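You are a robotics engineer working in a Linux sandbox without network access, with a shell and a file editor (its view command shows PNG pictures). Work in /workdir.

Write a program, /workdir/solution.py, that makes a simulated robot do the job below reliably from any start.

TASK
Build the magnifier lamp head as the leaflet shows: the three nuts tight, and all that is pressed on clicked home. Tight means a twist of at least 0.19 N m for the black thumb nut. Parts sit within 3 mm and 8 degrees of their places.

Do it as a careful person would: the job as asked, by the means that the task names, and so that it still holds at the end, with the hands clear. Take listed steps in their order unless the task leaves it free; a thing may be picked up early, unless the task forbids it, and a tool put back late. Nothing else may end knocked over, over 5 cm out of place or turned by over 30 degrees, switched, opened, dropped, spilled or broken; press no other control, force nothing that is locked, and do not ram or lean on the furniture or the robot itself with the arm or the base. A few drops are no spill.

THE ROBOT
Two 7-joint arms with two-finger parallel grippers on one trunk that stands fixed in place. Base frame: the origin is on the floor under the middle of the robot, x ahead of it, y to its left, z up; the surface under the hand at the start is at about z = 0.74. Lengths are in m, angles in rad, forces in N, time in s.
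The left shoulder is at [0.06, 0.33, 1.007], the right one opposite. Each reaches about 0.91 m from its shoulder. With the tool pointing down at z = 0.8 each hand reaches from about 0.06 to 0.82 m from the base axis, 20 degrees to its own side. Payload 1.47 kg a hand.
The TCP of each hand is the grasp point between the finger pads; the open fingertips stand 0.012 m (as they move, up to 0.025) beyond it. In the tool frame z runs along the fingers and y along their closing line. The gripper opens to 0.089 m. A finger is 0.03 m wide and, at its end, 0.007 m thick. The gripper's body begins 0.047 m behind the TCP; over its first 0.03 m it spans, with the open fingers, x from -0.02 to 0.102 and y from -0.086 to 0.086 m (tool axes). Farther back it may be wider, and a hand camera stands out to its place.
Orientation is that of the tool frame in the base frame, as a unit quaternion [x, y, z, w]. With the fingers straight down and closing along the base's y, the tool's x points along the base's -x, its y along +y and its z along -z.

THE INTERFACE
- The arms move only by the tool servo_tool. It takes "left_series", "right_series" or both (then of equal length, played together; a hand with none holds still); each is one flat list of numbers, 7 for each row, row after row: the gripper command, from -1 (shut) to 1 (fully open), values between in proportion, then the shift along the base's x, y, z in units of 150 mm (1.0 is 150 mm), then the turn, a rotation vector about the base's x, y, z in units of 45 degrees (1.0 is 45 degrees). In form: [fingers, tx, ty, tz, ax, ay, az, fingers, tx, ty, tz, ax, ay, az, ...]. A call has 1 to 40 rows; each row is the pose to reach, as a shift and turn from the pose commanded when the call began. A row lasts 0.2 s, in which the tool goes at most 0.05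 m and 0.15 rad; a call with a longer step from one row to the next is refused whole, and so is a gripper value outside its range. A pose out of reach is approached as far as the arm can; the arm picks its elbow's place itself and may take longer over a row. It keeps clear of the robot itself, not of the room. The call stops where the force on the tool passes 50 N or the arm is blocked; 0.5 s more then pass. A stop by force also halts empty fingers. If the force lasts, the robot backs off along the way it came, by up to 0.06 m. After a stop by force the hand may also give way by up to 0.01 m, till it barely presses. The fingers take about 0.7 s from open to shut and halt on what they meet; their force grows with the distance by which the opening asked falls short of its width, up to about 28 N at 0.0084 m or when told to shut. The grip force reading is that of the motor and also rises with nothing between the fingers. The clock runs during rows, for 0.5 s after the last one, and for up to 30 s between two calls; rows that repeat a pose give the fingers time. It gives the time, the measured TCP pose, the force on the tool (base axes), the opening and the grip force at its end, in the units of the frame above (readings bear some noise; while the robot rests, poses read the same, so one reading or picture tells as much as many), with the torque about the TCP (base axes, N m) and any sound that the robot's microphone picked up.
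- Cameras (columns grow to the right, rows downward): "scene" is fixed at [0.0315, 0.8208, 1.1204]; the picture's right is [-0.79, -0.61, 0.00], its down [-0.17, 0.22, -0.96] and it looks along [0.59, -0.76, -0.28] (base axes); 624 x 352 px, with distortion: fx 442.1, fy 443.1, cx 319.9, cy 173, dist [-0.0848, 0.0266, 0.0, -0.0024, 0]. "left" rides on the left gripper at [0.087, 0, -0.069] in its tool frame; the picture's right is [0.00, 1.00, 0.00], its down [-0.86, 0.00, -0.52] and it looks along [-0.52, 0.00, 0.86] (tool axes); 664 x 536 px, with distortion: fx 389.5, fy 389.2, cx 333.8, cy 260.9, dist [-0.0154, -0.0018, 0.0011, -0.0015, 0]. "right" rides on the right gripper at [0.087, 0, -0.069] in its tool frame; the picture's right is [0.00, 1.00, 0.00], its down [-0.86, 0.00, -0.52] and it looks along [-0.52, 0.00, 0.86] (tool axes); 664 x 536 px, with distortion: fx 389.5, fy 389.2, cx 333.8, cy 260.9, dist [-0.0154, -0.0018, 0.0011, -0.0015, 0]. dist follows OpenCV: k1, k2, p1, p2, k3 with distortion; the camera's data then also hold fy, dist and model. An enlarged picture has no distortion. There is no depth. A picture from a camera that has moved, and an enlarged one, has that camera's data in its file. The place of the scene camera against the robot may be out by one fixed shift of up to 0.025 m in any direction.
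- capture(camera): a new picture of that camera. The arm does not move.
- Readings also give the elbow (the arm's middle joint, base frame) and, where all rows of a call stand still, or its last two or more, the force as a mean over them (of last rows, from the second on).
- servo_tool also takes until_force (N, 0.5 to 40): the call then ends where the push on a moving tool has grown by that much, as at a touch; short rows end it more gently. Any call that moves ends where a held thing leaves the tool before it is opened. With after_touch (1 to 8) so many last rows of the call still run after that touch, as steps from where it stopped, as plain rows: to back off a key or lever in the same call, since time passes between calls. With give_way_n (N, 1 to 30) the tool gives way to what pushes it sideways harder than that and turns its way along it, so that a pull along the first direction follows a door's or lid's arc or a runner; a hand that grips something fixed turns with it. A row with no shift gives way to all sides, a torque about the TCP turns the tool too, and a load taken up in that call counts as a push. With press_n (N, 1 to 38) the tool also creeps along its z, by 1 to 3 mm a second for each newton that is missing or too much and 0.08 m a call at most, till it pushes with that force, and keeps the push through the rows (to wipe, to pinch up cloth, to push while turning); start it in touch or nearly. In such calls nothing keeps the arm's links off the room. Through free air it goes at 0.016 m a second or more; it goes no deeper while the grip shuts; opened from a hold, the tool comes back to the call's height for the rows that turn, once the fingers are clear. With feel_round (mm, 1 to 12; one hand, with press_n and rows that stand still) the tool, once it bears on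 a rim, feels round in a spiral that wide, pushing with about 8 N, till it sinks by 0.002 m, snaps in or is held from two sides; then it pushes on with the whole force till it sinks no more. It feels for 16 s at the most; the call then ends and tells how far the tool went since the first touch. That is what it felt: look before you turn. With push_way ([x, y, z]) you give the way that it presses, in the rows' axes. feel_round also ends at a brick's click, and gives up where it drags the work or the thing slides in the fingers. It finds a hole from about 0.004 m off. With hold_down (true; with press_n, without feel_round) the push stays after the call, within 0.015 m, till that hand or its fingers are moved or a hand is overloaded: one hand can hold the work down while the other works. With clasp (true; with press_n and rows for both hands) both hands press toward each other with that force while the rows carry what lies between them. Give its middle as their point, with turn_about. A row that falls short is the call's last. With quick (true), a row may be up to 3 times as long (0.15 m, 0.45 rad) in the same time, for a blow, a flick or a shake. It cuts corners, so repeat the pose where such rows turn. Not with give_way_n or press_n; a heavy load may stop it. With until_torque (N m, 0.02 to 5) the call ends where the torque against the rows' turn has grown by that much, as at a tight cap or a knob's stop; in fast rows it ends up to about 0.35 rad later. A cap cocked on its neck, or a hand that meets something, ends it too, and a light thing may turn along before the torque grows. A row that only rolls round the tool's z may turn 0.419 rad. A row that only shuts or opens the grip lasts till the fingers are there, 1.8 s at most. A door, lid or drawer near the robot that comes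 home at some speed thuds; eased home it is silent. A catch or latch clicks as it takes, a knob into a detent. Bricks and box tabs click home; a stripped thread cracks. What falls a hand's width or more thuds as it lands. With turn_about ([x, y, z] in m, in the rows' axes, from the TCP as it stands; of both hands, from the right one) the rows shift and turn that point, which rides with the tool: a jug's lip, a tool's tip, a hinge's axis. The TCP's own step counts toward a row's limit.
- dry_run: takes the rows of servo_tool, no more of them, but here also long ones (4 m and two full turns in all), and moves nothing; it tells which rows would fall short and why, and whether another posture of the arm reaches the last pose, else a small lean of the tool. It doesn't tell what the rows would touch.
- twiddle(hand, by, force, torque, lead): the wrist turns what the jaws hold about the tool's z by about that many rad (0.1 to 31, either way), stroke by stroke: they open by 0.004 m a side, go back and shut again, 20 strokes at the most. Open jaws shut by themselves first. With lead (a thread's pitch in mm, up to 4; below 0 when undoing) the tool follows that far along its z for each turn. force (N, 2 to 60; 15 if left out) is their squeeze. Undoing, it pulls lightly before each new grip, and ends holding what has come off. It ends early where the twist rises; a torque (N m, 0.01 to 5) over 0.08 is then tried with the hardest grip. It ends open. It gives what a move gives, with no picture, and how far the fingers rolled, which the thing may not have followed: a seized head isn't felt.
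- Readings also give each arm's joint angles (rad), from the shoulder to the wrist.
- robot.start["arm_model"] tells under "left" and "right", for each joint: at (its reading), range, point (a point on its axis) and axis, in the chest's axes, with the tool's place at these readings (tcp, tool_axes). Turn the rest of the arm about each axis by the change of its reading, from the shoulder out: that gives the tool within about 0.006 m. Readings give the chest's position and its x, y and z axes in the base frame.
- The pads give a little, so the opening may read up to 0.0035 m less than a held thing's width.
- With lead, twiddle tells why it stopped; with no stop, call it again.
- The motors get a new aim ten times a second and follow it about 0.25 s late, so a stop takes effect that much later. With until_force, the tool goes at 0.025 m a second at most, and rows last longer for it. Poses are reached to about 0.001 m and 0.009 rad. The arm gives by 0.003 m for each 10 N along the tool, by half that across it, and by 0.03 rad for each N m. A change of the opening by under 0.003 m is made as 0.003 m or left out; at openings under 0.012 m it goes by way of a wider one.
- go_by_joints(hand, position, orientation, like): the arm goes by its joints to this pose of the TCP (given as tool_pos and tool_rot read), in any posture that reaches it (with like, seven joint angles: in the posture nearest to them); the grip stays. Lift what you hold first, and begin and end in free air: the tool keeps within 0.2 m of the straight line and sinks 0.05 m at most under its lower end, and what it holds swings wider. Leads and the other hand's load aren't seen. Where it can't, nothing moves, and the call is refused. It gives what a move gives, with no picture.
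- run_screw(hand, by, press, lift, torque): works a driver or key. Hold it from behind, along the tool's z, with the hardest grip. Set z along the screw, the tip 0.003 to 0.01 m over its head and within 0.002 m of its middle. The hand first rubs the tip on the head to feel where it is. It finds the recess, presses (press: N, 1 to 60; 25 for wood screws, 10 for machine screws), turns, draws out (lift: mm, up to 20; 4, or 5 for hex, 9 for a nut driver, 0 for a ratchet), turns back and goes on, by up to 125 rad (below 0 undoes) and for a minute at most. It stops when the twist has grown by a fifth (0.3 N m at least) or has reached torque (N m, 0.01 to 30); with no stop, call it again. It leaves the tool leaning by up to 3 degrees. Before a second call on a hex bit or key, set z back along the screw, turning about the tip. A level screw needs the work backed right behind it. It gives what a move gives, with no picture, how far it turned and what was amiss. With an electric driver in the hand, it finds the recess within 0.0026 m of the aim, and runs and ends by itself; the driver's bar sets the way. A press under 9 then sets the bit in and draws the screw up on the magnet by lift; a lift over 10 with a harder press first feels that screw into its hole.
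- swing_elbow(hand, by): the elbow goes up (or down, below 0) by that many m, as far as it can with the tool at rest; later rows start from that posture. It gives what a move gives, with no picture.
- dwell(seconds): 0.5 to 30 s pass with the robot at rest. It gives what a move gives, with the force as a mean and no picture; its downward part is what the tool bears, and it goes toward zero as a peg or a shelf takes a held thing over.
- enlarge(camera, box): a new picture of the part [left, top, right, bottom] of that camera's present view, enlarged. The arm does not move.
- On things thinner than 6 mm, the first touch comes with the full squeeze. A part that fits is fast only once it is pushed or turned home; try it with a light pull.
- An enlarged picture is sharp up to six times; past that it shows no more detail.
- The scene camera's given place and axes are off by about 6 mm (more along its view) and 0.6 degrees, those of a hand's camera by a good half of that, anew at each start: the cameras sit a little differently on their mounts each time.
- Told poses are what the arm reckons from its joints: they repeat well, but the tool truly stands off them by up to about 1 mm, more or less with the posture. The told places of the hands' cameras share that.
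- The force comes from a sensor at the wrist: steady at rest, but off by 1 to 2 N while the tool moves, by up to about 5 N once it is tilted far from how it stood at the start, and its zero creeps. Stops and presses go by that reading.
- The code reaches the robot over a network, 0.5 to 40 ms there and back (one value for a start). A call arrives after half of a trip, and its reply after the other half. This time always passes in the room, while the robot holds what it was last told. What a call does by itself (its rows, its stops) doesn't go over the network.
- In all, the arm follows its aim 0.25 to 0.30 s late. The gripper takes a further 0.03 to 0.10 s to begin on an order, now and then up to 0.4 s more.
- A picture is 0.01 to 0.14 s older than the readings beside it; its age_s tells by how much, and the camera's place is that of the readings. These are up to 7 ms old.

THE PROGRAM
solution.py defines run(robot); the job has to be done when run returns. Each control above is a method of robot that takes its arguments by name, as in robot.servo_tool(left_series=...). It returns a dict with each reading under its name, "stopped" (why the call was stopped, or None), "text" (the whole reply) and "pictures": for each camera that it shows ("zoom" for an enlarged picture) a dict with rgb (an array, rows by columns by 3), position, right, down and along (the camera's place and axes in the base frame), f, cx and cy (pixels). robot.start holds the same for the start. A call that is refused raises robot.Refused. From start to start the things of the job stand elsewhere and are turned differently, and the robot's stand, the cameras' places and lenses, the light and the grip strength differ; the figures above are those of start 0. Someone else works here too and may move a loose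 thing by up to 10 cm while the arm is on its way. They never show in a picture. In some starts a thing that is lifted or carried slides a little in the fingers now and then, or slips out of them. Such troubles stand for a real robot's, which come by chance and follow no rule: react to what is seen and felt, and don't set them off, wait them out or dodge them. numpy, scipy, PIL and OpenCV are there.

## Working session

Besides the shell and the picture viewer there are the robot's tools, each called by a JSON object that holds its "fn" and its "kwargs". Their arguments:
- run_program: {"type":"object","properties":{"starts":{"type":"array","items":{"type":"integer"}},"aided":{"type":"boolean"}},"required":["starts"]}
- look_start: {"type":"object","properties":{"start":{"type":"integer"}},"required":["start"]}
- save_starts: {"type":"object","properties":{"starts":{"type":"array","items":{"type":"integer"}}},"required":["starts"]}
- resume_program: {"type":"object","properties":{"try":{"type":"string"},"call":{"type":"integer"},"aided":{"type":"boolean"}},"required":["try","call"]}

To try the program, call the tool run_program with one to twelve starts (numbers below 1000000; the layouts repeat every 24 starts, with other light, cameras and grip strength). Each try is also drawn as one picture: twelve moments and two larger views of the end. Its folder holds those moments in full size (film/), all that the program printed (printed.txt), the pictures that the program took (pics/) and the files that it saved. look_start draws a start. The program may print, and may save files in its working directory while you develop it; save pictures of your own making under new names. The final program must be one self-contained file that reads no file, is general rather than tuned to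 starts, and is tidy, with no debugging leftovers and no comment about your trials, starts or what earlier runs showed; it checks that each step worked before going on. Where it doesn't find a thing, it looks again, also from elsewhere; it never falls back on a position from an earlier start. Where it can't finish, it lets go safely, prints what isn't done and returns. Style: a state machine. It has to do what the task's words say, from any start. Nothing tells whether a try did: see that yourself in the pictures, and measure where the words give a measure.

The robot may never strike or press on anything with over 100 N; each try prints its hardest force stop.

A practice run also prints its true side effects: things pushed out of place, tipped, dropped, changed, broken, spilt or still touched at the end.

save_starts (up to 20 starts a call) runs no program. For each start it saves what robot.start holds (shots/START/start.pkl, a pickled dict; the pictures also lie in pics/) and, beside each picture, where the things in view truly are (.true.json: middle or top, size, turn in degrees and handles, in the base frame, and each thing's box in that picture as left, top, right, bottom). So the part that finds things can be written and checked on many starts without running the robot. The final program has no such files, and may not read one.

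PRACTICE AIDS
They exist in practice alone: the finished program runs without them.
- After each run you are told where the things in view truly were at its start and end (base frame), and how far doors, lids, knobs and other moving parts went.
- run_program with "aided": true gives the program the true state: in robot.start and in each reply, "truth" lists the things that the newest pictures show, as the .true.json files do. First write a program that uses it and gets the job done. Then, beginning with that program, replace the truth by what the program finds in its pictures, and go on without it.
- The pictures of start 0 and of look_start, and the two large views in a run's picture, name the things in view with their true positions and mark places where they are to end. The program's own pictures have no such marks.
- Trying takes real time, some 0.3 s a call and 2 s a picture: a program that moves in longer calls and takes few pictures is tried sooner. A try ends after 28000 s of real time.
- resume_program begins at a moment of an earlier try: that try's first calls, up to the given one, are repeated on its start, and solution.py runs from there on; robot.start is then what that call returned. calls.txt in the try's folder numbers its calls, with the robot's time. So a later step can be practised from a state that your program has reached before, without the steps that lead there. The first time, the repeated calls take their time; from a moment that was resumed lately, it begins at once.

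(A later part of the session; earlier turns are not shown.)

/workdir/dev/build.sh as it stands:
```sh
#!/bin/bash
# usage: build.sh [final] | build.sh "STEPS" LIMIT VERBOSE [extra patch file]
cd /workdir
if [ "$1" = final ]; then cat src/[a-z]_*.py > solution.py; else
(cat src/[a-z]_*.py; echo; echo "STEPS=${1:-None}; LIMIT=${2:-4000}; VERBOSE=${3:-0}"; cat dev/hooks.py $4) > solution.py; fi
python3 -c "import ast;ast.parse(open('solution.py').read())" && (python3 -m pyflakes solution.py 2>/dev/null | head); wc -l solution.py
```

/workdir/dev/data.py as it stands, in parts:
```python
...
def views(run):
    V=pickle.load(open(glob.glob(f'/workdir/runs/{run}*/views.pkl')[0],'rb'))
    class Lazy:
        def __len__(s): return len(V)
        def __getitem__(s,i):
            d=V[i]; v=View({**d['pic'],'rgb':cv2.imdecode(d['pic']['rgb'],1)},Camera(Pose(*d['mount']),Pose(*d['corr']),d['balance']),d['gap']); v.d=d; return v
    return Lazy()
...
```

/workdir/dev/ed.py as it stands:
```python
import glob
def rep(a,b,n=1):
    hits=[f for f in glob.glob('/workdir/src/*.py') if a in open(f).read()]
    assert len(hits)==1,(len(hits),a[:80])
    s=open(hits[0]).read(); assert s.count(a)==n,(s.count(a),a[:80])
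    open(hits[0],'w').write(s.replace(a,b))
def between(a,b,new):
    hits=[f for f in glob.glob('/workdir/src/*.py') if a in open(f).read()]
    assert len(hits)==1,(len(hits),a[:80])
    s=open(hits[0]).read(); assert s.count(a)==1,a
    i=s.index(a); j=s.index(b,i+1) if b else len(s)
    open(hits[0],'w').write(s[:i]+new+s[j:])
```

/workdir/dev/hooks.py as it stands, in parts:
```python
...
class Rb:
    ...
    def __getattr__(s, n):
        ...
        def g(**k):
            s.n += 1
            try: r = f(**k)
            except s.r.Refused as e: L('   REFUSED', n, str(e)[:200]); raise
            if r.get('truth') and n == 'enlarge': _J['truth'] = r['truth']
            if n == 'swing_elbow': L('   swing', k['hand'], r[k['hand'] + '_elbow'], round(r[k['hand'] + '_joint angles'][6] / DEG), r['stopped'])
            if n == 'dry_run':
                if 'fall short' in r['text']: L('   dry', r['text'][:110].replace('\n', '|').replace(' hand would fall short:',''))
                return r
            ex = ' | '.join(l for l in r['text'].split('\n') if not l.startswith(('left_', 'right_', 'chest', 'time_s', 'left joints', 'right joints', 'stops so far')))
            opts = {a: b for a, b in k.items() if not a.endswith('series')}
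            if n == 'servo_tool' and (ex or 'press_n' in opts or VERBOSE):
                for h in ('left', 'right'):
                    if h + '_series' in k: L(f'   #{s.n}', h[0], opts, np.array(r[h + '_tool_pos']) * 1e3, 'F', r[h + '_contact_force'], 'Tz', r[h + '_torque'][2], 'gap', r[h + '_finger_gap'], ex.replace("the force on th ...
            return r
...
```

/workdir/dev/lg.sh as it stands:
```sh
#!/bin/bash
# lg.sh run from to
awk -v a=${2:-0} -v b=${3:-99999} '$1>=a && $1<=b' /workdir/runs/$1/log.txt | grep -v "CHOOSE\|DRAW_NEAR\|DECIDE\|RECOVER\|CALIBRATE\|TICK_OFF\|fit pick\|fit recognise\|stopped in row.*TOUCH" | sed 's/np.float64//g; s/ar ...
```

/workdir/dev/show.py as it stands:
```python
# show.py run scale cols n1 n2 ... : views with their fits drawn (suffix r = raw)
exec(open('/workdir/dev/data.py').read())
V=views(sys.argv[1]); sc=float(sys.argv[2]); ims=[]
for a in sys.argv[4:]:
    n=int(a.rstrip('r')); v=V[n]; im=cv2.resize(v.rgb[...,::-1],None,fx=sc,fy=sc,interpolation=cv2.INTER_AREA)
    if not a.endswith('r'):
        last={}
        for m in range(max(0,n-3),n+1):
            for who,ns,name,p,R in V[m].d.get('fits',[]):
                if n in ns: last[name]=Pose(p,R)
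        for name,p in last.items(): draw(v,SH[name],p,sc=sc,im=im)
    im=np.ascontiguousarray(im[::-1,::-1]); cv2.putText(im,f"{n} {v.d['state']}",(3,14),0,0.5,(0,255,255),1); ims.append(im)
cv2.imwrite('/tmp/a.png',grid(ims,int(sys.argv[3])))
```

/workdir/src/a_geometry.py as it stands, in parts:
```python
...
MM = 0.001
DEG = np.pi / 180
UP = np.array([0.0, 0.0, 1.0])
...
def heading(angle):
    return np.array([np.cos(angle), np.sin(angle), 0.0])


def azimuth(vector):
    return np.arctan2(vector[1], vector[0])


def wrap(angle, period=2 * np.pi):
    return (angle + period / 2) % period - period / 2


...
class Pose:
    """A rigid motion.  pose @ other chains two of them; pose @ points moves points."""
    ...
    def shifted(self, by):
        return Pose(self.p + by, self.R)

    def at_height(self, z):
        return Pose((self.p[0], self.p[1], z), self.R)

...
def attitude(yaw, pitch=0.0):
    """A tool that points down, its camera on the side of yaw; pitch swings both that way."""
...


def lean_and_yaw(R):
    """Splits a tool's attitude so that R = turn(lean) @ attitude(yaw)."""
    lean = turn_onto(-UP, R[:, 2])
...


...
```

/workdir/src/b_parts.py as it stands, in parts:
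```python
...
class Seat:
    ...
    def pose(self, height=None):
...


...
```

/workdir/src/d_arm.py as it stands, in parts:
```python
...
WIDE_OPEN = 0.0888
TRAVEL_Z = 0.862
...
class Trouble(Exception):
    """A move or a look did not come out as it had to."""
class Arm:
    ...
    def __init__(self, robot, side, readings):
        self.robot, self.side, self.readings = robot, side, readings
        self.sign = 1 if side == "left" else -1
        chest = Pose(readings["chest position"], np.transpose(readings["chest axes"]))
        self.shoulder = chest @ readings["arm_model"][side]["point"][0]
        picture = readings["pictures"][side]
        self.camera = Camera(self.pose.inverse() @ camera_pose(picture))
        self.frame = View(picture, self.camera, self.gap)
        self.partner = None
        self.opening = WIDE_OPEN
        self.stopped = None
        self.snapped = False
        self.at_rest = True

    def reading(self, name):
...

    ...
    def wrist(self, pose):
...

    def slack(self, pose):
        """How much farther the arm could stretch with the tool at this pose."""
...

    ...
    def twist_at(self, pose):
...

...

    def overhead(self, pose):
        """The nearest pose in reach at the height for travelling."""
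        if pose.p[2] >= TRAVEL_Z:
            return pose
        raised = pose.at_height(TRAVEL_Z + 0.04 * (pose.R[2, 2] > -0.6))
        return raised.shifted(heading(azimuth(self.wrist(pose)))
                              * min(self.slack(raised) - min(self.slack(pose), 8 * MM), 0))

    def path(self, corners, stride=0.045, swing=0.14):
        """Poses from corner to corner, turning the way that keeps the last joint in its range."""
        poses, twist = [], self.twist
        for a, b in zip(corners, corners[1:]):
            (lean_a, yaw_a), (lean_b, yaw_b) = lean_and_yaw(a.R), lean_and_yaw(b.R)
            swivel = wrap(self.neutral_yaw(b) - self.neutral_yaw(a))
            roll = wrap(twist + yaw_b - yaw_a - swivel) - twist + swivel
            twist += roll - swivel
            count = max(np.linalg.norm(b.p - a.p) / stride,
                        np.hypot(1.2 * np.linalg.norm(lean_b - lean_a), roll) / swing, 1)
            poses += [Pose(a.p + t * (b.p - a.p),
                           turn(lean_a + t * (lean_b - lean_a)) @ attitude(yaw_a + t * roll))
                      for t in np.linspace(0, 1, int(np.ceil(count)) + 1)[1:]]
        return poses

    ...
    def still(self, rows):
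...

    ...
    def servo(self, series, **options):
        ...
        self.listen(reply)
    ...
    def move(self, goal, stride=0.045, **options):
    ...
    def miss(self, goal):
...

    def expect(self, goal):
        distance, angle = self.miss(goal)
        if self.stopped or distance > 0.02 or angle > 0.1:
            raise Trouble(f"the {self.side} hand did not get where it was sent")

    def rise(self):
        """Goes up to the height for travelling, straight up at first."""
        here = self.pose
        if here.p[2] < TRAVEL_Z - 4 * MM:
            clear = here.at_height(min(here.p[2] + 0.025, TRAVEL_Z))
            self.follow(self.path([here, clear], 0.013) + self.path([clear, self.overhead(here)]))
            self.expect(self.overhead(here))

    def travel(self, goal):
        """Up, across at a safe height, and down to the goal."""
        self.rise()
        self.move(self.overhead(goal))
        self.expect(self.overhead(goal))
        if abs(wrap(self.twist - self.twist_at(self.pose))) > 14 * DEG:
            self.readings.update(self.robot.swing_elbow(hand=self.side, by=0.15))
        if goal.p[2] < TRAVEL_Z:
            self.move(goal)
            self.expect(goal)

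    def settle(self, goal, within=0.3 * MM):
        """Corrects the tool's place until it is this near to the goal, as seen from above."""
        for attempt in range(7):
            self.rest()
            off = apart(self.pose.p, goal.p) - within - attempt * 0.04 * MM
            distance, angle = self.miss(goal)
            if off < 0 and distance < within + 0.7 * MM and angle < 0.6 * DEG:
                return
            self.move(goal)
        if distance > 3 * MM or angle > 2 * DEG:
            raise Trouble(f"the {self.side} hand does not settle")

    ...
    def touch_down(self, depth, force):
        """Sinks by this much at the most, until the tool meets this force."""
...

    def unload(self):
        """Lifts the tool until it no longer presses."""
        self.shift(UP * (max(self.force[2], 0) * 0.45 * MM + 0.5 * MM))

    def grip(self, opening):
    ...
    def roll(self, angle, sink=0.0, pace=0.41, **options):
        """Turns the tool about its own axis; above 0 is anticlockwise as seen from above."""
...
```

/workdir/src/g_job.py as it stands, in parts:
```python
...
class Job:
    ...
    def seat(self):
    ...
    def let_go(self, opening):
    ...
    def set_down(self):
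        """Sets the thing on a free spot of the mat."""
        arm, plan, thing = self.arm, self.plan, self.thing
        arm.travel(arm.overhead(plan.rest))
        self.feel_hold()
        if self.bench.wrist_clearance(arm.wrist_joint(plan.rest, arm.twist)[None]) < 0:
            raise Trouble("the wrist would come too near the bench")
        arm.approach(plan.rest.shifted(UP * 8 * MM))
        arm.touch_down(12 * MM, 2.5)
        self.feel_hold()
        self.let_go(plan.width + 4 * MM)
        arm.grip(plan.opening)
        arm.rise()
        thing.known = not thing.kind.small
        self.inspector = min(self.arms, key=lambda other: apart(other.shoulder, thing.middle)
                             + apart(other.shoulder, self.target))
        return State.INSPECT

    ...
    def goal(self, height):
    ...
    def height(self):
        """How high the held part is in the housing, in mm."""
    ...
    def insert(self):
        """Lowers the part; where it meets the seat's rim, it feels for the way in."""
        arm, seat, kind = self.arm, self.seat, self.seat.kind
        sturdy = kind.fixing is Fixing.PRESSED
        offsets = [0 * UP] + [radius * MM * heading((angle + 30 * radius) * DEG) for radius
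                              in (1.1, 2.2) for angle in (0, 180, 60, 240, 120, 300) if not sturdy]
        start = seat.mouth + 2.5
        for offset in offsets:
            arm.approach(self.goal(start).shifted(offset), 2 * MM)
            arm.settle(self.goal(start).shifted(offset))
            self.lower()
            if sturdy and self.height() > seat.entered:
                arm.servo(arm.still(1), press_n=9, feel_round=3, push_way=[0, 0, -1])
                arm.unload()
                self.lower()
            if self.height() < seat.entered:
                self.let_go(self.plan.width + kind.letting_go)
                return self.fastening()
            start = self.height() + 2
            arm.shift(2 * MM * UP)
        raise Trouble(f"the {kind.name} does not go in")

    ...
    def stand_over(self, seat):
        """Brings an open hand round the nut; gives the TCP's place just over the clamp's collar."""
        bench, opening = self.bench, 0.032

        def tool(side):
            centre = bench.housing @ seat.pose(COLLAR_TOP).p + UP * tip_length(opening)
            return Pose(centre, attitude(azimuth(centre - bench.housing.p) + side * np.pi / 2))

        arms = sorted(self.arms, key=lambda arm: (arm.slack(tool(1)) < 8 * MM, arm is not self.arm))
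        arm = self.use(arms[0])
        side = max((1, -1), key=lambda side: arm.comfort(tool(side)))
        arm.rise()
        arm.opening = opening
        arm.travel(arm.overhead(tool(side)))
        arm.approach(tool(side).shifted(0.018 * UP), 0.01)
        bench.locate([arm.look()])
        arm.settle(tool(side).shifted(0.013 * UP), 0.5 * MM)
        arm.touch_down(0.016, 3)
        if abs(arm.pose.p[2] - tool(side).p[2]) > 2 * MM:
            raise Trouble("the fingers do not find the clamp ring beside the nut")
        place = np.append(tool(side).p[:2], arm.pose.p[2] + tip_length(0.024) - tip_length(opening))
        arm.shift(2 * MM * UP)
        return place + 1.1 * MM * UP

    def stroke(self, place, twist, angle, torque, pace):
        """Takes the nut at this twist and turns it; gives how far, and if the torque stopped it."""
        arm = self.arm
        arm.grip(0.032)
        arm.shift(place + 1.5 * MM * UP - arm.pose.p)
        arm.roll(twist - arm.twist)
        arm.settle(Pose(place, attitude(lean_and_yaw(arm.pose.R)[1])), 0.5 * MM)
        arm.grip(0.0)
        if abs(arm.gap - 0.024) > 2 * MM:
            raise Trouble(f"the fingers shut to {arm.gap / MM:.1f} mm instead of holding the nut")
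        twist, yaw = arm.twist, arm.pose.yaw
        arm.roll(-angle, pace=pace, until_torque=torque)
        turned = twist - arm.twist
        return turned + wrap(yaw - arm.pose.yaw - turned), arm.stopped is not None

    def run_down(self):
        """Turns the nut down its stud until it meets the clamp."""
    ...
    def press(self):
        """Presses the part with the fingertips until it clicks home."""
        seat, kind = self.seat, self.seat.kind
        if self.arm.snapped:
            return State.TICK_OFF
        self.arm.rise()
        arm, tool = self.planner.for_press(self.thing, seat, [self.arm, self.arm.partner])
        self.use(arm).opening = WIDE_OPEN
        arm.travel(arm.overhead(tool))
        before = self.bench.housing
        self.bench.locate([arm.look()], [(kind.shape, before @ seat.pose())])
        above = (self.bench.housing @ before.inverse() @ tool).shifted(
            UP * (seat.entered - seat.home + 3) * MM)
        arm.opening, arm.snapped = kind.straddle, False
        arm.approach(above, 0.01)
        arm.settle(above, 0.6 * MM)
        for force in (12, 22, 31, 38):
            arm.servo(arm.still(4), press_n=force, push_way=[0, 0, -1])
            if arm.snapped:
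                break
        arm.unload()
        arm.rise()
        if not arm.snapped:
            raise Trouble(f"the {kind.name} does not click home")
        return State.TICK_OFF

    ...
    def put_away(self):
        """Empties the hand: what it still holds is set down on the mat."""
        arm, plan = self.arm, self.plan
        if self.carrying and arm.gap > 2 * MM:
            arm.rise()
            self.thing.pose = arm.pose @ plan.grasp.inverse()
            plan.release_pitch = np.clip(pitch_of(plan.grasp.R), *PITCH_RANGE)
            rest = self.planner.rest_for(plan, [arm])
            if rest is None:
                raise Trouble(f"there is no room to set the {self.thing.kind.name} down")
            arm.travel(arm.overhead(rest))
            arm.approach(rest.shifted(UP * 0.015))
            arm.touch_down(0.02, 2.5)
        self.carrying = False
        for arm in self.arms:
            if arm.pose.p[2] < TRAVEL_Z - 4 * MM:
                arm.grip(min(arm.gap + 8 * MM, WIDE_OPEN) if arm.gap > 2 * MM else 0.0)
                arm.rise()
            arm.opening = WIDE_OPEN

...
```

```bash
cd /workdir; cat > /tmp/e.py <<'EOF'
exec(open('/workdir/dev/ed.py').read())
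rep('''        self.partner = None
        self.opening = WIDE_OPEN
''','''        self.first_pose, self.first_joints = self.pose, self.reading("joint angles")
        self.partner = None
        self.opening = WIDE_OPEN
''')
between('    def overhead(self, pose):','    def path(self',
'''    def drawn_in(self, pose, slack):
        """The pose, moved toward the shoulder until the arm has this much slack."""
        return pose.shifted(heading(azimuth(self.wrist(pose))) * min(self.slack(pose) - slack, 0))

    def overhead(self, pose):
        """The nearest pose in reach at the height for travelling."""
        if pose.p[2] >= TRAVEL_Z:
            return pose
        raised = pose.at_height(TRAVEL_Z + 0.04 * (pose.R[2, 2] > -0.6))
        return self.drawn_in(raised, min(self.slack(pose), 8 * MM))

''')
between('    def expect(self, goal):','    def rise(self',
'''    def is_at(self, goal):
        distance, angle = self.miss(goal)
        return not self.stopped and distance < 0.02 and angle < 0.1

    def expect(self, goal):
        if not self.is_at(goal):
            raise Trouble(f"the {self.side} hand did not get where it was sent")

''')
between('    def travel(self, goal):','    def settle(self',
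'''    def straighten(self):
        """Rises, and brings a tool that leans far upright without rolling it."""
        self.rise()
        if self.pose.R[2, 2] > -0.8:
            upright = Pose(self.pose.p, attitude(lean_and_yaw(self.pose.R)[1]))
            self.move(self.drawn_in(upright, 0.03))

    def unwind(self):
        """Gets the arm out of a cramped posture, back into the one in which it began."""
        self.move(Pose(self.first_pose.p, self.pose.R))
        self.readings.update(self.robot.go_by_joints(
            hand=self.side, position=self.first_pose.p.tolist(), like=self.first_joints.tolist(),
            orientation=Rotation.from_matrix(self.first_pose.R).as_quat().tolist()))

    def travel(self, goal):
        """Up, across at a safe height, and down to the goal."""
        self.rise()
        above = self.overhead(goal)
        self.move(above)
        if not self.is_at(above):
            self.unwind()
            self.move(above)
        self.expect(above)
        if goal.R[2, 2] < -0.8 and abs(wrap(self.twist - self.twist_at(self.pose))) > 14 * DEG:
            self.readings.update(self.robot.swing_elbow(hand=self.side, by=0.15))
        if goal.p[2] < TRAVEL_Z:
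            self.move(goal)
            self.expect(goal)

''')
rep('''    def unload(self):
''','''    def push(self, forces):
        """Presses down with one force after the other, until something snaps.

        An arm that presses also bends outward, so it aims inward and gives way sideways.
        """
        way = -UP - 0.3 * heading(azimuth(self.wrist(self.pose)))
        for force in forces:
            if not self.snapped:
                self.servo(self.still(4), press_n=force, push_way=way.tolist(), give_way_n=3)
        self.unload()

    def unload(self):
''')
rep('''        arm.grip(plan.opening)
        arm.rise()
''','''        arm.grip(plan.opening)
        arm.straighten()
''')
rep('''            if self.height() < seat.entered:
                self.let_go(''','''            if self.height() < seat.entered:
                if sturdy:
                    arm.push((9, 17, 25))
                self.let_go(''')
rep('''        for force in (12, 22, 31, 38):
            arm.servo(arm.still(4), press_n=force, push_way=[0, 0, -1])
            if arm.snapped:
                break
        arm.unload()
        arm.rise()
''','''        arm.touch_down((seat.entered - seat.home + 6) * MM, 3)
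        arm.push((15, 24, 31, 38))
        arm.rise()
''')
rep('''        if abs(arm.gap - 0.024) > 2 * MM:
            raise Trouble(f"the fingers shut to {arm.gap / MM:.1f} mm instead of holding the nut")
        twist, yaw = arm.twist, arm.pose.yaw
        arm.roll(-angle, pace=pace, until_torque=torque)
        turned = twist - arm.twist
        return turned + wrap(yaw - arm.pose.yaw - turned), arm.stopped is not None
''','''        if abs(arm.gap - 0.024) > 2 * MM:
            raise Trouble(f"the fingers shut to {arm.gap / MM:.1f} mm instead of holding the nut")
        twist, yaw = arm.twist, arm.pose.yaw
        arm.roll(-angle, pace=pace, until_torque=torque)
        turned = twist - arm.twist
        return (turned + wrap(yaw - arm.pose.yaw - turned),
                arm.stopped is not None and arm.gap > 0.02)
''')
rep('''                                          0.41)
''','''                                          0.41 if lift else 0.16)
''')
rep("return place + 1.1 * MM * UP","return place + 0.7 * MM * UP")
rep('''                arm.grip(min(arm.gap + 8 * MM, WIDE_OPEN) if arm.gap > 2 * MM else 0.0)
                arm.rise()
''','''                arm.grip(min(arm.gap + 8 * MM, WIDE_OPEN) if arm.gap > 2 * MM else 0.0)
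            arm.straighten()
''')
EOF
python3 /tmp/e.py; sed -i "s/if n == 'swing_elbow'/if n == 'go_by_joints': L('   JOINTS', k['hand'], r['stopped'])\n            if n == 'swing_elbow'/" dev/hooks.py; dev/build.sh "{0:[0,1,2,3,4,5],2:[6,7,8,9,10,11],4:[12,13,14,15,16]}" 4000 0
```

```text
2309 solution.py
```

{"fn": "run_program", "kwargs": {"starts": [0,2,4], "aided": true}}

```text
start 0: the program ran to its end; ended at 1193 s after 888 calls; force stops 0; side effects: none; picture: runs/023_start0/film.png
truly, at the start (base frame, m): cushion ring middle [0.712, -0.314, 0.754], turned -44.0 degrees; magnifier lens middle [0.526, -0.309, 0.757], turned 35.0 degrees; clamp ring middle [0.741, -0.133, 0.756], turned -90.0 degrees; black thumb nut middle [0.473, 0.191, 0.752], turned 92.0 degrees; black thumb nut middle [0.467, -0.019, 0.747], turned 45.0 degrees; black thumb nut middle [0.567, -0.191, 0.757], turned -98.0 degrees; yellow bulb unit middle [0.539, 0.197, 0.759], turned -90.0 degrees; yellow bulb unit middle [0.626, 0.469, 0.749], turned -40.0 degrees; yellow bulb unit middle [0.502, 0.287, 0.759], turned 111.0 degrees; purple bulb unit middle [0.489, 0.345, 0.759], turned -44.0 degrees; purple bulb unit middle [0.509, 0.425, 0.759], turned 92.0 degrees; purple bulb unit middle [0.552, 0.475, 0.749], turned -154.0 degrees; lamp driver middle [0.612, -0.116, 0.76], turned 119.0 degrees; red plug-in fuse middle [0.669, -0.23, 0.755], turned -161.0 degrees; neck hood middle [0.769, 0.137, 0.768], turned -90.0 degrees; dimmer knob middle [0.769, -0.021, 0.758], turned -90.0 degrees
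truly, at the end (base frame, m): magnifier lens middle [0.604, 0.058, 0.774], turned 66.0 degrees; clamp ring middle [0.615, 0.057, 0.789], turned -91.0 degrees; black thumb nut middle [0.575, 0.11, 0.792], turned -91.0 degrees; black thumb nut middle [0.574, 0.006, 0.792], turned 112.0 degrees; black thumb nut middle [0.664, 0.057, 0.793], turned -57.0 degrees; yellow bulb unit middle [0.539, 0.197, 0.759], turned -90.0 degrees; yellow bulb unit middle [0.626, 0.469, 0.749], turned -40.0 degrees; yellow bulb unit middle [0.502, 0.287, 0.759], turned 111.0 degrees; purple bulb unit middle [0.489, 0.345, 0.759], turned -44.0 degrees; purple bulb unit middle [0.509, 0.425, 0.759], turned 92.0 degrees; purple bulb unit middle [0.552, 0.475, 0.749], turned -154.0 degrees; lamp driver middle [0.612, -0.116, 0.76], turned 119.0 degrees; red plug-in fuse middle [0.669, -0.23, 0.755], turned -161.0 degrees; neck hood middle [0.769, 0.137, 0.768], turned -90.0 degrees; dimmer knob middle [0.769, -0.021, 0.758], turned -90.0 degrees; diffuser ring middle [0.68, 0.312, 0.759], turned 175.0 degrees
PICK: the clamp ring is not in the fingers as it should be
RUN_DOWN: the fingers shut to 0.0 mm instead of holding the nut
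recent call last):
  File "solution.py", line 2306, in run
    try: job.run(); print('open', len(job.open_seats), 'slack', len(job.slack_nuts))
         ~~~~~~~^^
  File "solution.py", line 1691, in run
    state = getattr(self, state.name.lower())()
  File "solution.py", line 2302, in g
    try: return f()
                ~^^
  File "solution.py", line 1831, in choose
    if self.slack_nuts and self.seat.kind is not NUT:
                           ^^^^^^^^^
  File "solution.py", line 1706, in seat
    return self.open_seats[0]
           ~~~~~~~~~~~~~~~^^^
IndexError: list index out of range

time 1192.7 calls 888 views 142

start 2: the program ran to its end; ended at 425 s after 309 calls; force stops 0; side effects: lamp yellow1 is still touched; picture: runs/023_start2/film.png
truly, at the start (base frame, m): cushion ring middle [0.746, -0.273, 0.754], turned -90.0 degrees; magnifier lens middle [0.601, -0.279, 0.757], turned 58.0 degrees; clamp ring middle [0.741, -0.133, 0.756], turned -90.0 degrees; black thumb nut middle [0.471, -0.248, 0.752], turned -90.0 degrees; black thumb nut middle [0.531, -0.143, 0.757], turned -90.0 degrees; black thumb nut middle [0.502, -0.185, 0.757], turned -54.0 degrees; yellow bulb unit middle [0.567, 0.191, 0.759], turned -72.0 degrees; yellow bulb unit middle [0.495, 0.474, 0.749], turned 31.0 degrees; yellow bulb unit middle [0.468, 0.436, 0.749], turned 89.0 degrees; purple bulb unit middle [0.466, 0.089, 0.749], turned 167.0 degrees; purple bulb unit middle [0.537, 0.467, 0.749], turned 92.0 degrees; purple bulb unit middle [0.521, 0.388, 0.759], turned 19.0 degrees; lamp driver middle [0.828, -0.268, 0.756], turned 121.0 degrees; red plug-in fuse middle [0.498, -0.301, 0.755], turned 154.0 degrees; neck hood middle [0.769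, 0.137, 0.768], turned -90.0 degrees; dimmer knob middle [0.769, -0.021, 0.758], turned -90.0 degrees
truly, at the end (base frame, m): cushion ring middle [0.746, -0.273, 0.754], turned -90.0 degrees; magnifier lens middle [0.601, -0.279, 0.757], turned 58.0 degrees; clamp ring middle [0.741, -0.133, 0.756], turned -90.0 degrees; black thumb nut middle [0.471, -0.248, 0.752], turned -90.0 degrees; black thumb nut middle [0.531, -0.143, 0.757], turned -90.0 degrees; black thumb nut middle [0.502, -0.185, 0.757], turned -54.0 degrees; yellow bulb unit middle [0.567, 0.191, 0.759], turned -72.0 degrees; yellow bulb unit middle [0.31, 0.454, 0.98], turned 129.0 degrees; yellow bulb unit middle [0.662, 0.204, 0.759], turned -31.0 degrees; purple bulb unit middle [0.466, 0.089, 0.749], turned 167.0 degrees; purple bulb unit middle [0.537, 0.467, 0.749], turned 92.0 degrees; purple bulb unit middle [0.521, 0.388, 0.759], turned 19.0 degrees; lamp driver middle [0.828, -0.268, 0.756], turned 120.0 degrees; red plug-in fuse middle [0.498, -0.301, 0.755], turned 154.0 degrees; neck hood middle [0.769, 0.137, 0.768], turned -90.0 degrees; dimmer knob middle [0.769, -0.021, 0.758], turned -90.0 degrees
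INSERT: the yellow bulb unit does not go in
INSERT: the yellow bulb unit does not go in
open 6 slack 0
time 425.1 calls 309 views 63

start 4: the program ran to its end; ended at 402 s after 293 calls; force stops 0; side effects: none; picture: runs/023_start4/film.png
truly, at the start (base frame, m): cushion ring middle [0.74, -0.235, 0.754], turned 90.0 degrees; magnifier lens middle [0.621, -0.223, 0.757], turned -90.0 degrees; clamp ring middle [0.741, -0.083, 0.756], turned -90.0 degrees; black thumb nut middle [0.561, -0.04, 0.757], turned -86.0 degrees; black thumb nut middle [0.569, -0.305, 0.749], turned 17.0 degrees; black thumb nut middle [0.606, -0.126, 0.757], turned -21.0 degrees; yellow bulb unit middle [0.539, 0.247, 0.759], turned -90.0 degrees; yellow bulb unit middle [0.647, 0.504, 0.759], turned -136.0 degrees; yellow bulb unit middle [0.488, 0.237, 0.759], turned 155.0 degrees; purple bulb unit middle [0.473, 0.334, 0.749], turned 47.0 degrees; purple bulb unit middle [0.496, 0.463, 0.759], turned -162.0 degrees; purple bulb unit middle [0.489, 0.375, 0.759], turned -97.0 degrees; lamp driver middle [0.466, -0.096, 0.75], turned 80.0 degrees; red plug-in fuse middle [0.537, -0.099, 0.755], turned -1.0 degrees; neck hood middle [0.769, 0.187, 0.768], turned -90.0 degrees; dimmer knob middle [0.474, 0.099, 0.752], turned -12.0 degrees
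truly, at the end (base frame, m): cushion ring middle [0.74, -0.235, 0.754], turned 90.0 degrees; magnifier lens middle [0.621, -0.223, 0.757], turned -90.0 degrees; clamp ring middle [0.741, -0.083, 0.756], turned -90.0 degrees; black thumb nut middle [0.561, -0.04, 0.757], turned -86.0 degrees; black thumb nut middle [0.569, -0.305, 0.749], turned 17.0 degrees; black thumb nut middle [0.606, -0.126, 0.757], turned -21.0 degrees; yellow bulb unit middle [0.539, 0.247, 0.759], turned -90.0 degrees; yellow bulb unit middle [0.647, 0.504, 0.759], turned -136.0 degrees; yellow bulb unit middle [0.488, 0.237, 0.759], turned 155.0 degrees; purple bulb unit middle [0.473, 0.334, 0.749], turned 47.0 degrees; purple bulb unit middle [0.496, 0.463, 0.759], turned -162.0 degrees; purple bulb unit middle [0.489, 0.375, 0.759], turned -97.0 degrees; lamp driver middle [0.466, -0.096, 0.75], turned 80.0 degrees; red plug-in fuse middle [0.769, 0.107, 0.768], turned -90.0 degrees; neck hood middle [0.769, 0.187, 0.768], turned -90.0 degrees; dimmer knob middle [0.474, 0.099, 0.752], turned -12.0 degrees
DECIDE: no hand can take the lamp driver
DECIDE: no hand can take the lamp driver
open 4 slack 0
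time 401.9 calls 293 views 67
```

```bash
cd /workdir; dev/lg.sh 023_start2 60 330 170 | grep -v "fit \|swing\|dry" | head -90
```

```text
 62.1 SURVEY yellow bulb unit #58 r tw -118/-130 e 1.16
 101.0 stock [18, 19, 20, 21, 22, 23, 24, 25] cushio(747,-272) magnif(603,-278) clamp (732,-132) neck h(770,138) diffus(726,411) thumb (502,-186) thumb (473,-246) thumb (
 101.0 INSPECT yellow bulb unit #86 l tw -88/-90 e 1.26
 126.3 recognise yellow bulb unit [26, 27, 28] (([468.4, 436. , 749.1]), 90.2, (-94.0)) was [470.4 434.8 755. ] TRUE [468. 436. 749.] T90 y89.0 0.6s
 126.3 plan None 0.0s
 126.3 plan left merit 2.80 w 18 pick [468.1 436. 768.1] pitch 0 twist -16 spin None rest (([511. , 307.1, 778. ]), 0, 108) 0.5s
 126.3 PICK yellow bulb unit #99 l tw 115/115 e 1.30
 145.9 SET_DOWN yellow bulb unit #111 l tw -16/-16 e 1.30
 156.8 touch 2.5 [511. 307.6 778.2] [-0.8 0.2 0.3] 
 160.1 INSPECT yellow bulb unit #118 l tw 109/108 e 1.30
 168.4 recognise yellow bulb unit [30, 31, 32] (([511.3, 307.3, 758.9]), 89.8, (15.1)) was [511. 307.5 759. ] TRUE [511. 307. 759.] T90 y-165.0 0.6s
 168.4 plan None 0.0s
 168.4 plan left merit 1.54 w 18 pick [515.8 290.6 780.5] pitch -5 twist -66 spin None rest (([494.4, 311.8, 782.2]), 72, -91) 0.4s
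 168.4 PICK yellow bulb unit #130 l tw -113/-115 e 1.29
 186.5 SET_DOWN yellow bulb unit #144 l tw -61/-66 e 1.29
 199.7 touch 2.5 [493.9 311.7 781.8] [-0.9 0.4 0.7] 
 206.6 INSPECT yellow bulb unit #152 l tw -14/-13 e 1.30
 216.8 recognise yellow bulb unit [34, 35, 36] (([508.6, 307.9, 758.8]), 0.2, (5.8)) was [510.6 307.3 760.5] TRUE [508. 308. 759.] T0 y-26.0 0.7s
 216.8 plan left merit 4.25 w 18 pick [505.1 303.7 783.7] pitch 0 twist 54 spin -15 rest None 1.1s
 216.8 PICK yellow bulb unit #163 l tw 117/115 e 1.29
 240.0 ALIGN yellow bulb unit #181 l tw 55/54 e 1.30
 248.2 INSERT yellow bulb unit #188 l tw 58/51 e 1.17
 254.7 touch 3 [674.3 97.3 799.3] [-0.4 -0.3 0.1] height 15.2
 257.0 touch 3 [674.7 97.2 798.9] [-0.3 0.3 0. ] height 14.8
 257.0 #197 l {'press_n': 9, 'feel_round': 3, 'push_way': [0, 0, -1]} [671.9 97.2 797.6] F [-1.7, 0.1, 0.9] Tz -0.01 gap 0.0176 the left tool went since the first touch: 
 264.6 touch 3 [672. 97.2 798.7] [-0.3 -0.3 -0.2] height 14.7
 265.3 TROUBLE the yellow bulb unit does not go in
 278.4 touch 2.5 [658.3 199.7 784.3] [-0.9 0.1 0. ] 
 280.7 SURVEY yellow bulb unit #209 l tw 63/58 e 1.22
 326.9 stock [41, 42, 43, 44, 45, 46, 47, 48] cushio(748,-272) magnif(603,-278) clamp (732,-132) neck h(770,138) diffus(726,411) thumb (502,-185) thumb (473,-248) thumb (
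 326.9 INSPECT yellow bulb unit #242 l tw 9/0 e 1.23
```

```bash
cd /workdir; awk '$1>=216 && $1<=270' runs/023_start2/log.txt | cut -c1-330; grep -n "feel_round" runs/023_start2/log.txt | cut -c1-400; grep -n "feel_round" runs/023_start2/calls.txt | cut -c1-300;  python3 dev/show.py 023_start2 0.9 2 38 39 40 40r
```

```text
  216.8   recognise yellow bulb unit [34, 35, 36] (array([508.6, 307.9, 758.8]), 0.2, np.float64(5.8)) was [510.6 307.3 760.5] TRUE [508. 308. 759.] T0 y-26.0 0.7s
  216.8 DECIDE yellow bulb unit #162 l tw 117/115 elbow 1.29
  216.8   plan left merit 4.25 w 18 pick [505.1 303.7 783.7] pitch 0 twist 54 spin -15 rest None 1.1s
  216.8 PICK yellow bulb unit #163 l tw 117/115 elbow 1.29
  225.4   fit pick [37] 72/72 moved [ 0.1 -0.1  0. ] [-0. -0. -0.] at [508.6 307.8 758.8]
  240.0 ALIGN yellow bulb unit #181 l tw 55/54 elbow 1.30
  243.5   fit locate [38] 390/406 moved [-0.7 -0.3 -0.1] [-0.1 -0.  -0. ] at [606.6  57.5 749.9]
  248.2   fit see_hold [39] 63/65 moved [-0.1  0.1 -0.5] [-0.1 -0.2  0. ] at [679.7  98.5 780.6]
  248.2   fit see_hold [39] 63/66 moved [-0.2  0.1 -0.2] [0.  0.2 0. ] at [679.5  98.4 780.3]
  248.2   fit locate [40] 271/277 moved [ 0.2  0.1 -0. ] [-0.1  0.   0. ] at [606.8  57.5 749.9]
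  248.2 INSERT yellow bulb unit #188 l tw 58/51 elbow 1.17
  252.4    #193 l {'until_force': 3} [675.   96.8 799.2] F [-0.5, 0.2, 0.4] Tz 0.0 gap 0.0176 stopped in row 4 (left hand): TOUCHe now lies on the row's l
  254.7   touch 3 [674.3  97.3 799.3] [-0.4 -0.3  0.1] height 15.2
  254.7    #195 l {'until_force': 3} [674.7  97.2 798.9] F [-0.1, 0.1, 0.2] Tz 0.0 gap 0.0176 stopped in row 4 (left hand): TOUCHe now lies on the row's l
  257.0   touch 3 [674.7  97.2 798.9] [-0.3  0.3  0. ] height 14.8
  257.0    #197 l {'press_n': 9, 'feel_round': 3, 'push_way': [0, 0, -1]} [671.9  97.2 797.6] F [-1.7, 0.1, 0.9] Tz -0.01 gap 0.0176 the left tool went since the first touch: [-0.0031, 0.0007, -0.0005] | stopped in row 1 (left hand): it sank and bears again, or is held from two side
  262.5    #199 l {'until_force': 3} [672.   97.1 798.6] F [0.0, -0.3, -0.3] Tz -0.01 gap 0.0176 stopped in row 3 (left hand): TOUCHe now lies on the row's l
  264.6   touch 3 [672.   97.2 798.7] [-0.3 -0.3 -0.2] height 14.7
  265.3 TROUBLE the yellow bulb unit does not go in
  265.3 RECOVER yellow bulb unit #201 l tw 60/52 elbow 1.17
49:  257.0    #197 l {'press_n': 9, 'feel_round': 3, 'push_way': [0, 0, -1]} [671.9  97.2 797.6] F [-1.7, 0.1, 0.9] Tz -0.01 gap 0.0176 the left tool went since the first touch: [-0.0031, 0.0007, -0.0005] | stopped in row 1 (left hand): it sank and bears again, or is held from two side
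83:  410.2    #303 l {'press_n': 9, 'feel_round': 3, 'push_way': [0, 0, -1]} [667.2  95.4 799.2] F [-2.5, 1.0, 0.9] Tz -0.05 gap 0.0176 the left tool went since the first touch: [-0.0042, 0.0003, -0.0007] | stopped in row 1 (left hand): it sank and bears again, or is held from two side
```

View /tmp/a.png

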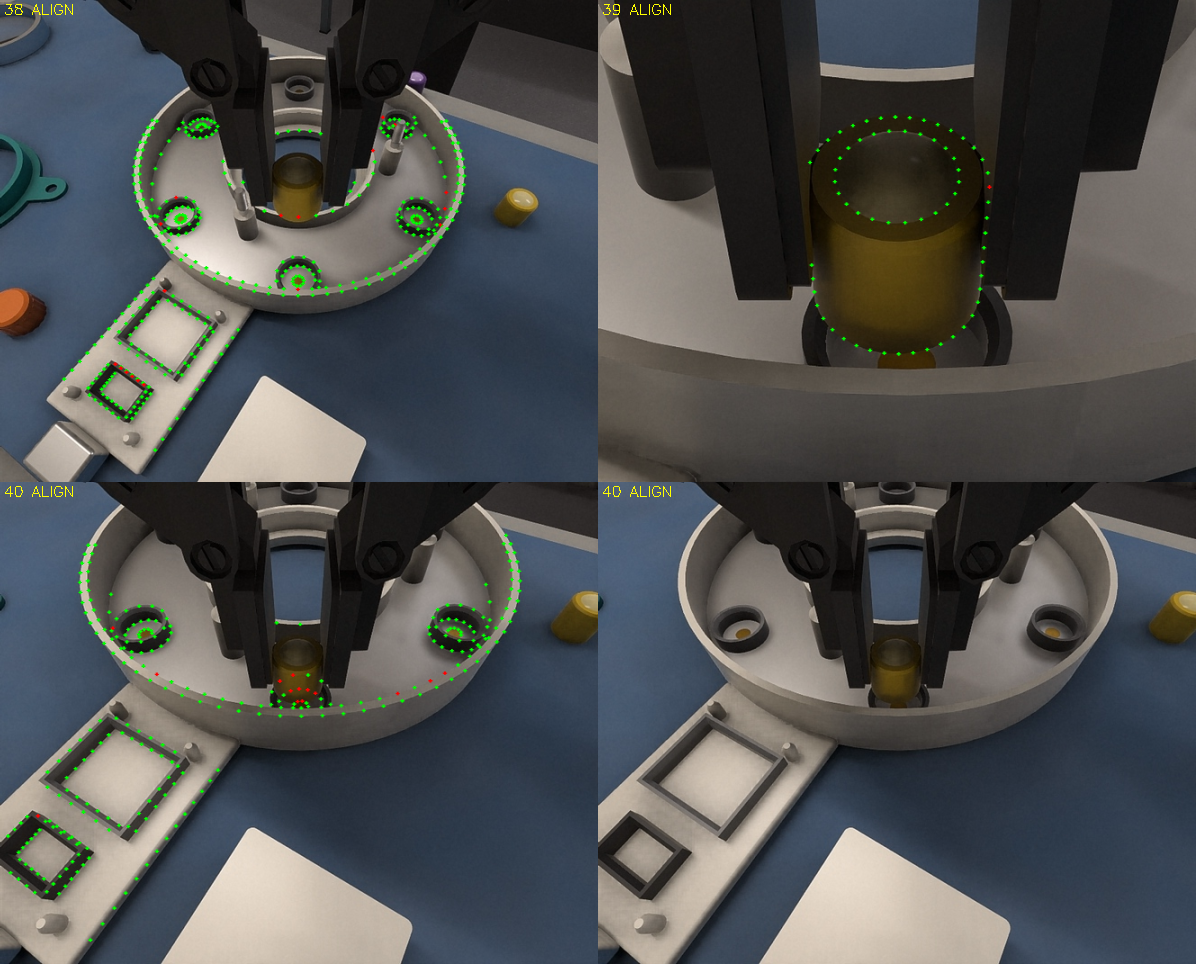

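```bash
cd /workdir; dev/lg.sh 023_start4 100 402 200 | grep -v "fit \|swing\|dry" | sed -n '8,60p' | cut -c1-200; grep -l "bulb" runs/0{0,1}*/printed.txt 2>/dev/null; python3 - <<'EOF'
exec(open('/workdir/dev/data.py').read())
V=views('023_start2'); v=V[40]; im=v.rgb[::-1,::-1,::-1]
a=cv2.resize(im[120:200,110:200],None,fx=6,fy=6,interpolation=cv2.INTER_CUBIC)
b=cv2.resize(im[120:200,460:550],None,fx=6,fy=6,interpolation=cv2.INTER_CUBIC)
cv2.imwrite('/tmp/a.png',np.clip(np.hstack([a,b]).astype(float)*1.5,0,255).astype(np.uint8))
EOF
```

```text
 152.5 plan None 0.0s
 152.5 plan left merit 1.00 w 18 pick [ 537. -116.1 778.7] pitch -5 twist -46 spin None rest (([ 518.1, -171.6, 782.1]), 72, 108) 0.2s
 152.5 PICK fuse #113 l tw 110/115 e 1.19
 173.0 SET_DOWN fuse #125 l tw -39/-46 e 1.17
 187.8 touch 2.5 [ 518.3 -171.1 782.3] [ 0.4 0. -1.4] 
 194.3 INSPECT fuse #133 l tw 79/78 e 1.17
 211.1 recognise fuse [33, 34, 35] (([ 531.7, -163.8, 759.7]), 1.1, (31.5)) was [ 534.5 -161.6 760.6] TRUE [ 532. -163. 759.] T0 y121.0 1.0s
 216.8 plan left merit 3.12 w 18 pick [ 531.7 -163.8 788. ] pitch 15 twist 88 spin 0.0 rest None 0.1s
 216.8 INSPECT fuse #149 r tw 111/97 e 1.26
 229.3 recognise fuse [36, 37, 38] (([ 532.2, -162.9, 759.8]), 1.2, (31.2)) was [ 531.7 -163.8 759.7] TRUE [ 532. -163. 759.] T0 y121.0 1.1s
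 229.3 plan left merit 3.02 w 18 pick [ 532.2 -162.9 788. ] pitch 15 twist -111 spin -180 rest None 0.1s
 229.3 PICK fuse #163 l tw -96/-115 e 1.11
 256.4 ALIGN fuse #186 l tw -100/-111 e 1.11
 265.7 INSERT fuse #193 l tw 21/22 e 1.13
 271.2 touch 3 [770.3 107.5 799.9] [ 0.4 -0.5 -0.5] height 10.7
 271.2 #198 l {'press_n': 9, 'push_way': [-0.28380098920660557, 0.09724710034418575, -1.0], 'give_way_n': 3} [769. 107.7 797.4] F [0.2, 0.1, 7.0] Tz 0.03 gap 0.018 
 272.6 #199 l {'press_n': 17, 'push_way': [-0.28380098920660557, 0.09724710034418575, -1.0], 'give_way_n': 3} [768.9 107.8 797.2] F [-0.3, -0.4, 15.6] Tz 0.05 gap 0.018 
 273.9 #200 l {'press_n': 25, 'push_way': [-0.28380098920660557, 0.09724710034418575, -1.0], 'give_way_n': 3} [768. 107.9 796.1] F [1.8, -0.5, 22.2] Tz 0.06 gap 0.018 heard: snap
 277.5 PRESS fuse #202 l tw 21/22 e 1.13
 277.5 INSPECT lamp driver #202 l tw 21/22 e 1.13
 292.2 recognise thumb nut [43, 44, 45] None was [452.5 -71.4 755. ] TRUE [561. -40. 757.] T0 y-86.0 0.0s
 301.6 recognise lamp driver [46, 47, 48] (([465.5, -96.4, 750.8]), 0.8, (170.5)) was [ 452.5 -108.9 755. ] TRUE [466. -96. 750.] T0 y80.0 1.1s
 311.9 recognise lamp driver [49, 50, 51] (([465.7, -96.7, 750.8]), 0.2, (170.8)) was [475. -95.4 755. ] TRUE [466. -96. 750.] T0 y80.0 1.1s
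 311.9 plan None 0.1s
 311.9 plan None 0.7s
 311.9 TROUBLE no hand can take the lamp driver
 315.8 SURVEY lamp driver #238 r tw -116/-115 e 1.29
 355.9 stock [52, 53, 54, 55, 56, 57, 58, 59] cushio(739,-234) magnif(621,-223) clamp (728,-82) neck h(769,188) diffus(696,370) thumb (560,-41) thumb (571,-301) thumb (605,-127) thumb (452,-235) thumb
 355.9 INSPECT lamp driver #268 l tw 4/-0 e 1.24
 384.5 recognise lamp driver [61, 62, 63] (([465.5, -96.4, 750.5]), 0.7, (170.6)) was [ 452.5 -108.9 755. ] TRUE [466. -96. 750.] T0 y80.0 1.1s
 394.8 recognise lamp driver [64, 65, 66] (([465.6, -96.8, 750.7]), 0.4, (170.8)) was [ 475. -104.4 755. ] TRUE [466. -96. 750.] T0 y80.0 1.1s
 394.8 plan None 0.1s
 394.8 plan None 0.8s
 394.8 TROUBLE no hand can take the lamp driver
 394.8 FINISH lamp driver #290 r tw 94/115 e 1.27
runs/002_start0/printed.txt
runs/010_start0/printed.txt
runs/015_start0/printed.txt
runs/016_start0/printed.txt
runs/017_start2/printed.txt
runs/019_start2/printed.txt
```

View /tmp/a.png

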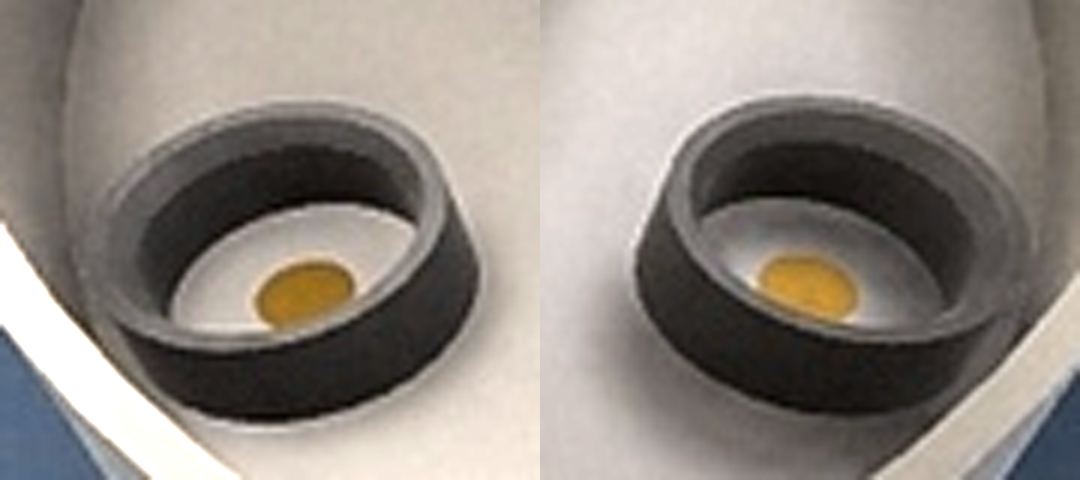

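```bash
cd /workdir; for r in 010_start0 015_start0 016_start0 017_start2; do echo == $r; grep -n -i "bulb\|snap" runs/$r/printed.txt | cut -c1-200 | head -8; done; ls runs/010_start0; awk '$1>=100' runs/019_start2/log.txt | grep "touch\|INSERT" | cut -c1-120 | head -20
```

```text
== 010_start0
16:bulb pos [0.5389 0.1968 0.8249] F [ 0.5 -0.1  0.1] T [0.02, 0.08, -0.01] gap 0.018 gf 28.0 t 333.8 
== 015_start0
12:Not done: cushion ring not fitted, magnifier lens not fitted, clamp ring not fitted, thumb nut not fitted, thumb nut not fitted, thumb nut not fitted, yellow bulb unit not fitted, yellow bulb unit 
== 016_start0
10:Not done: cushion ring not fitted, magnifier lens not fitted, clamp ring not fitted, thumb nut not fitted, thumb nut not fitted, thumb nut not fitted, yellow bulb unit not fitted, yellow bulb unit 
== 017_start2
1:Not done: cushion ring not fitted, magnifier lens not fitted, clamp ring not fitted, thumb nut not fitted, thumb nut not fitted, thumb nut not fitted, yellow bulb unit not fitted, yellow bulb unit n
calls.txt
film
film.png
pics
printed.txt
solution.py
  225.4   touch 2.5 [510.8 307.9 777.9] [-1.   0.2  0.4] 
  276.3   touch 2.5 [494.3 307.8 782.1] [-0.9  0.4  0.3] 
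  333.2 INSERT yellow bulb unit #277 l tw 56/51 elbow 1.17
  341.6   touch 3 [674.4  97.5 798.4] [-1.4  0.3  0.2] height 15.0
  344.5   touch 7 [674.9  97.3 797.6] [-0.7 -1.2  0.5] height 14.2
  346.6   touch 3 [675.   97.3 797.6] [-0.9 -0.2 -0.3] height 14.2
  355.1   touch 3 [676.8  97.7 798.3] [-1.2  0.6  0.1] height 14.9
  357.7   touch 7 [676.1  97.3 797.6] [-2.7 -0.4  0.8] height 14.2
  360.0   touch 3 [676.1  97.3 797.7] [-2.1  0.5 -0.3] height 14.3
  366.9   touch 3 [674.4  96.1 798.2] [-1.4  0.6 -0.7] height 14.9
  369.7   touch 7 [674.7  96.  797.7] [0.1 1.1 0.9] height 14.3
  371.9   touch 3 [674.5  95.9 797.7] [-1.4  0.6 -0.2] height 14.3
  378.6   touch 3 [675.1  98.  798. ] [-0.9  0.5 -0.2] height 14.6
  381.4   touch 7 [675.1  97.7 797.6] [-0.7 -0.8  0.7] height 14.2
  383.4   touch 3 [675.2  97.8 797.6] [-1.   0.4 -0.2] height 14.2
  391.8   touch 3 [675.3  95.8 797.8] [-1.   0.9 -0.7] height 14.4
  394.4   touch 7 [675.5  96.1 797.3] [-1.6  1.2 -0.4] height 13.9
  396.5   touch 3 [675.5  96.  797.4] [-0.5  0.8 -0.5] height 14.0
  413.0   touch 3 [673.3  97.8 798.7] [-0.5  0.4  0.7] height 15.3
  415.9   touch 7 [673.8  97.8 797.5] [-0.5 -0.8  0.5] height 14.1
```

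```bash
cd /workdir; sed -n '14,34p' runs/010_start0/printed.txt | cut -c1-220; grep -n -A22 -i "bulb" runs/010_start0/solution.py | tail -40 | cut -c1-200
```

```text
   TRUTH [('black thu', [0.473, 0.191, 0.752], 92.0, 90), ('black thu', [0.467, -0.019, 0.747], 45.0, 0), ('black thu', [0.575, 0.004, 0.791], -87.0, 0)]
{'stopped': 'the grip shut on nothing', 'time_s': 315.8, 'fingers rolled': 10.751, 'strokes': 7, 'pictures': {}}
bulb pos [0.5389 0.1968 0.8249] F [ 0.5 -0.1  0.1] T [0.02, 0.08, -0.01] gap 0.018 gf 28.0 t 333.8 
   TRUTH [('yellow bu', [0.606, 0.139, 0.778], -90.0, 0), ('yellow bu', [0.626, 0.469, 0.749], -40.0, 0), ('yellow bu', [0.502, 0.287, 0.759], 111.0, 0)]
touch pos [0.6057 0.1398 0.8031] F [ 0.6 -0.2  1.1] T [0.04, 0.06, -0.01] gap 0.018 gf 27.9 t 338.7 stopped in row 3 (left hand): the force on the tool changed by as much as was asked; the commanded pose now lies on the 
press8 pos [0.6057 0.1397 0.8029] F [-3.1  0.8  8. ] T [0.16, 0.14, 0.03] gap 0.018 gf 27.9 t 340.4 
press14 pos [0.6058 0.1397 0.8028] F [-5.9  1.7 13.4] T [0.26, 0.22, 0.03] gap 0.018 gf 28.0 t 342.2 
press20 pos [0.6059 0.1396 0.8027] F [-9.3  2.5 20. ] T [0.38, 0.31, 0.05] gap 0.018 gf 27.8 t 344.0 
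press26 pos [0.6061 0.1395 0.8026] F [-12.1   3.4  25.2] T [0.46, 0.39, 0.06] gap 0.018 gf 28.2 t 345.7 
press32 pos [0.6065 0.1394 0.8026] F [-15.5   4.3  31.7] T [0.58, 0.45, 0.07] gap 0.018 gf 27.5 t 347.5 
   TRUTH [('yellow bu', [0.606, 0.139, 0.777], -90.0, 1), ('yellow bu', [0.626, 0.469, 0.749], -40.0, 0), ('yellow bu', [0.502, 0.287, 0.759], 111.0, 0)]
unload pos [0.6065 0.1393 0.8028] F [-12.2   3.3  25.4] T [0.48, 0.38, 0.08] gap 0.018 gf 28.1 t 348.2 
76:    R=ori(60+0); p=np.array([0.539,0.197,0.7595+0.025]); pick(a,p,ori(90),0.034); a.say('bulb')
77-    q=H+U(90)*0.0827; q[2]=p[2]+0.0145+0.004
78-    a.travel(q,ori(90)); a.settle(q,ori(90)); a.truth('yellow'); a.zoom(q-[0,0,0.03],0.03)
79-    a.rel([0,0,-0.012],step=0.001,until_force=3); a.say('touch')
80-    for f in (8,14,20,26,32):
81-        a.rel([0,0,0],hold=5,press_n=f); a.say(f'press{f}')
82-        if 'click' in a.text: break
83-    a.truth('yellow'); a.rel([0,0,0.005]); a.say('unload'); a.grip(0.03); a.rel([0,0,0.03]); a.zoom(q-[0,0,0.04],0.03)
```

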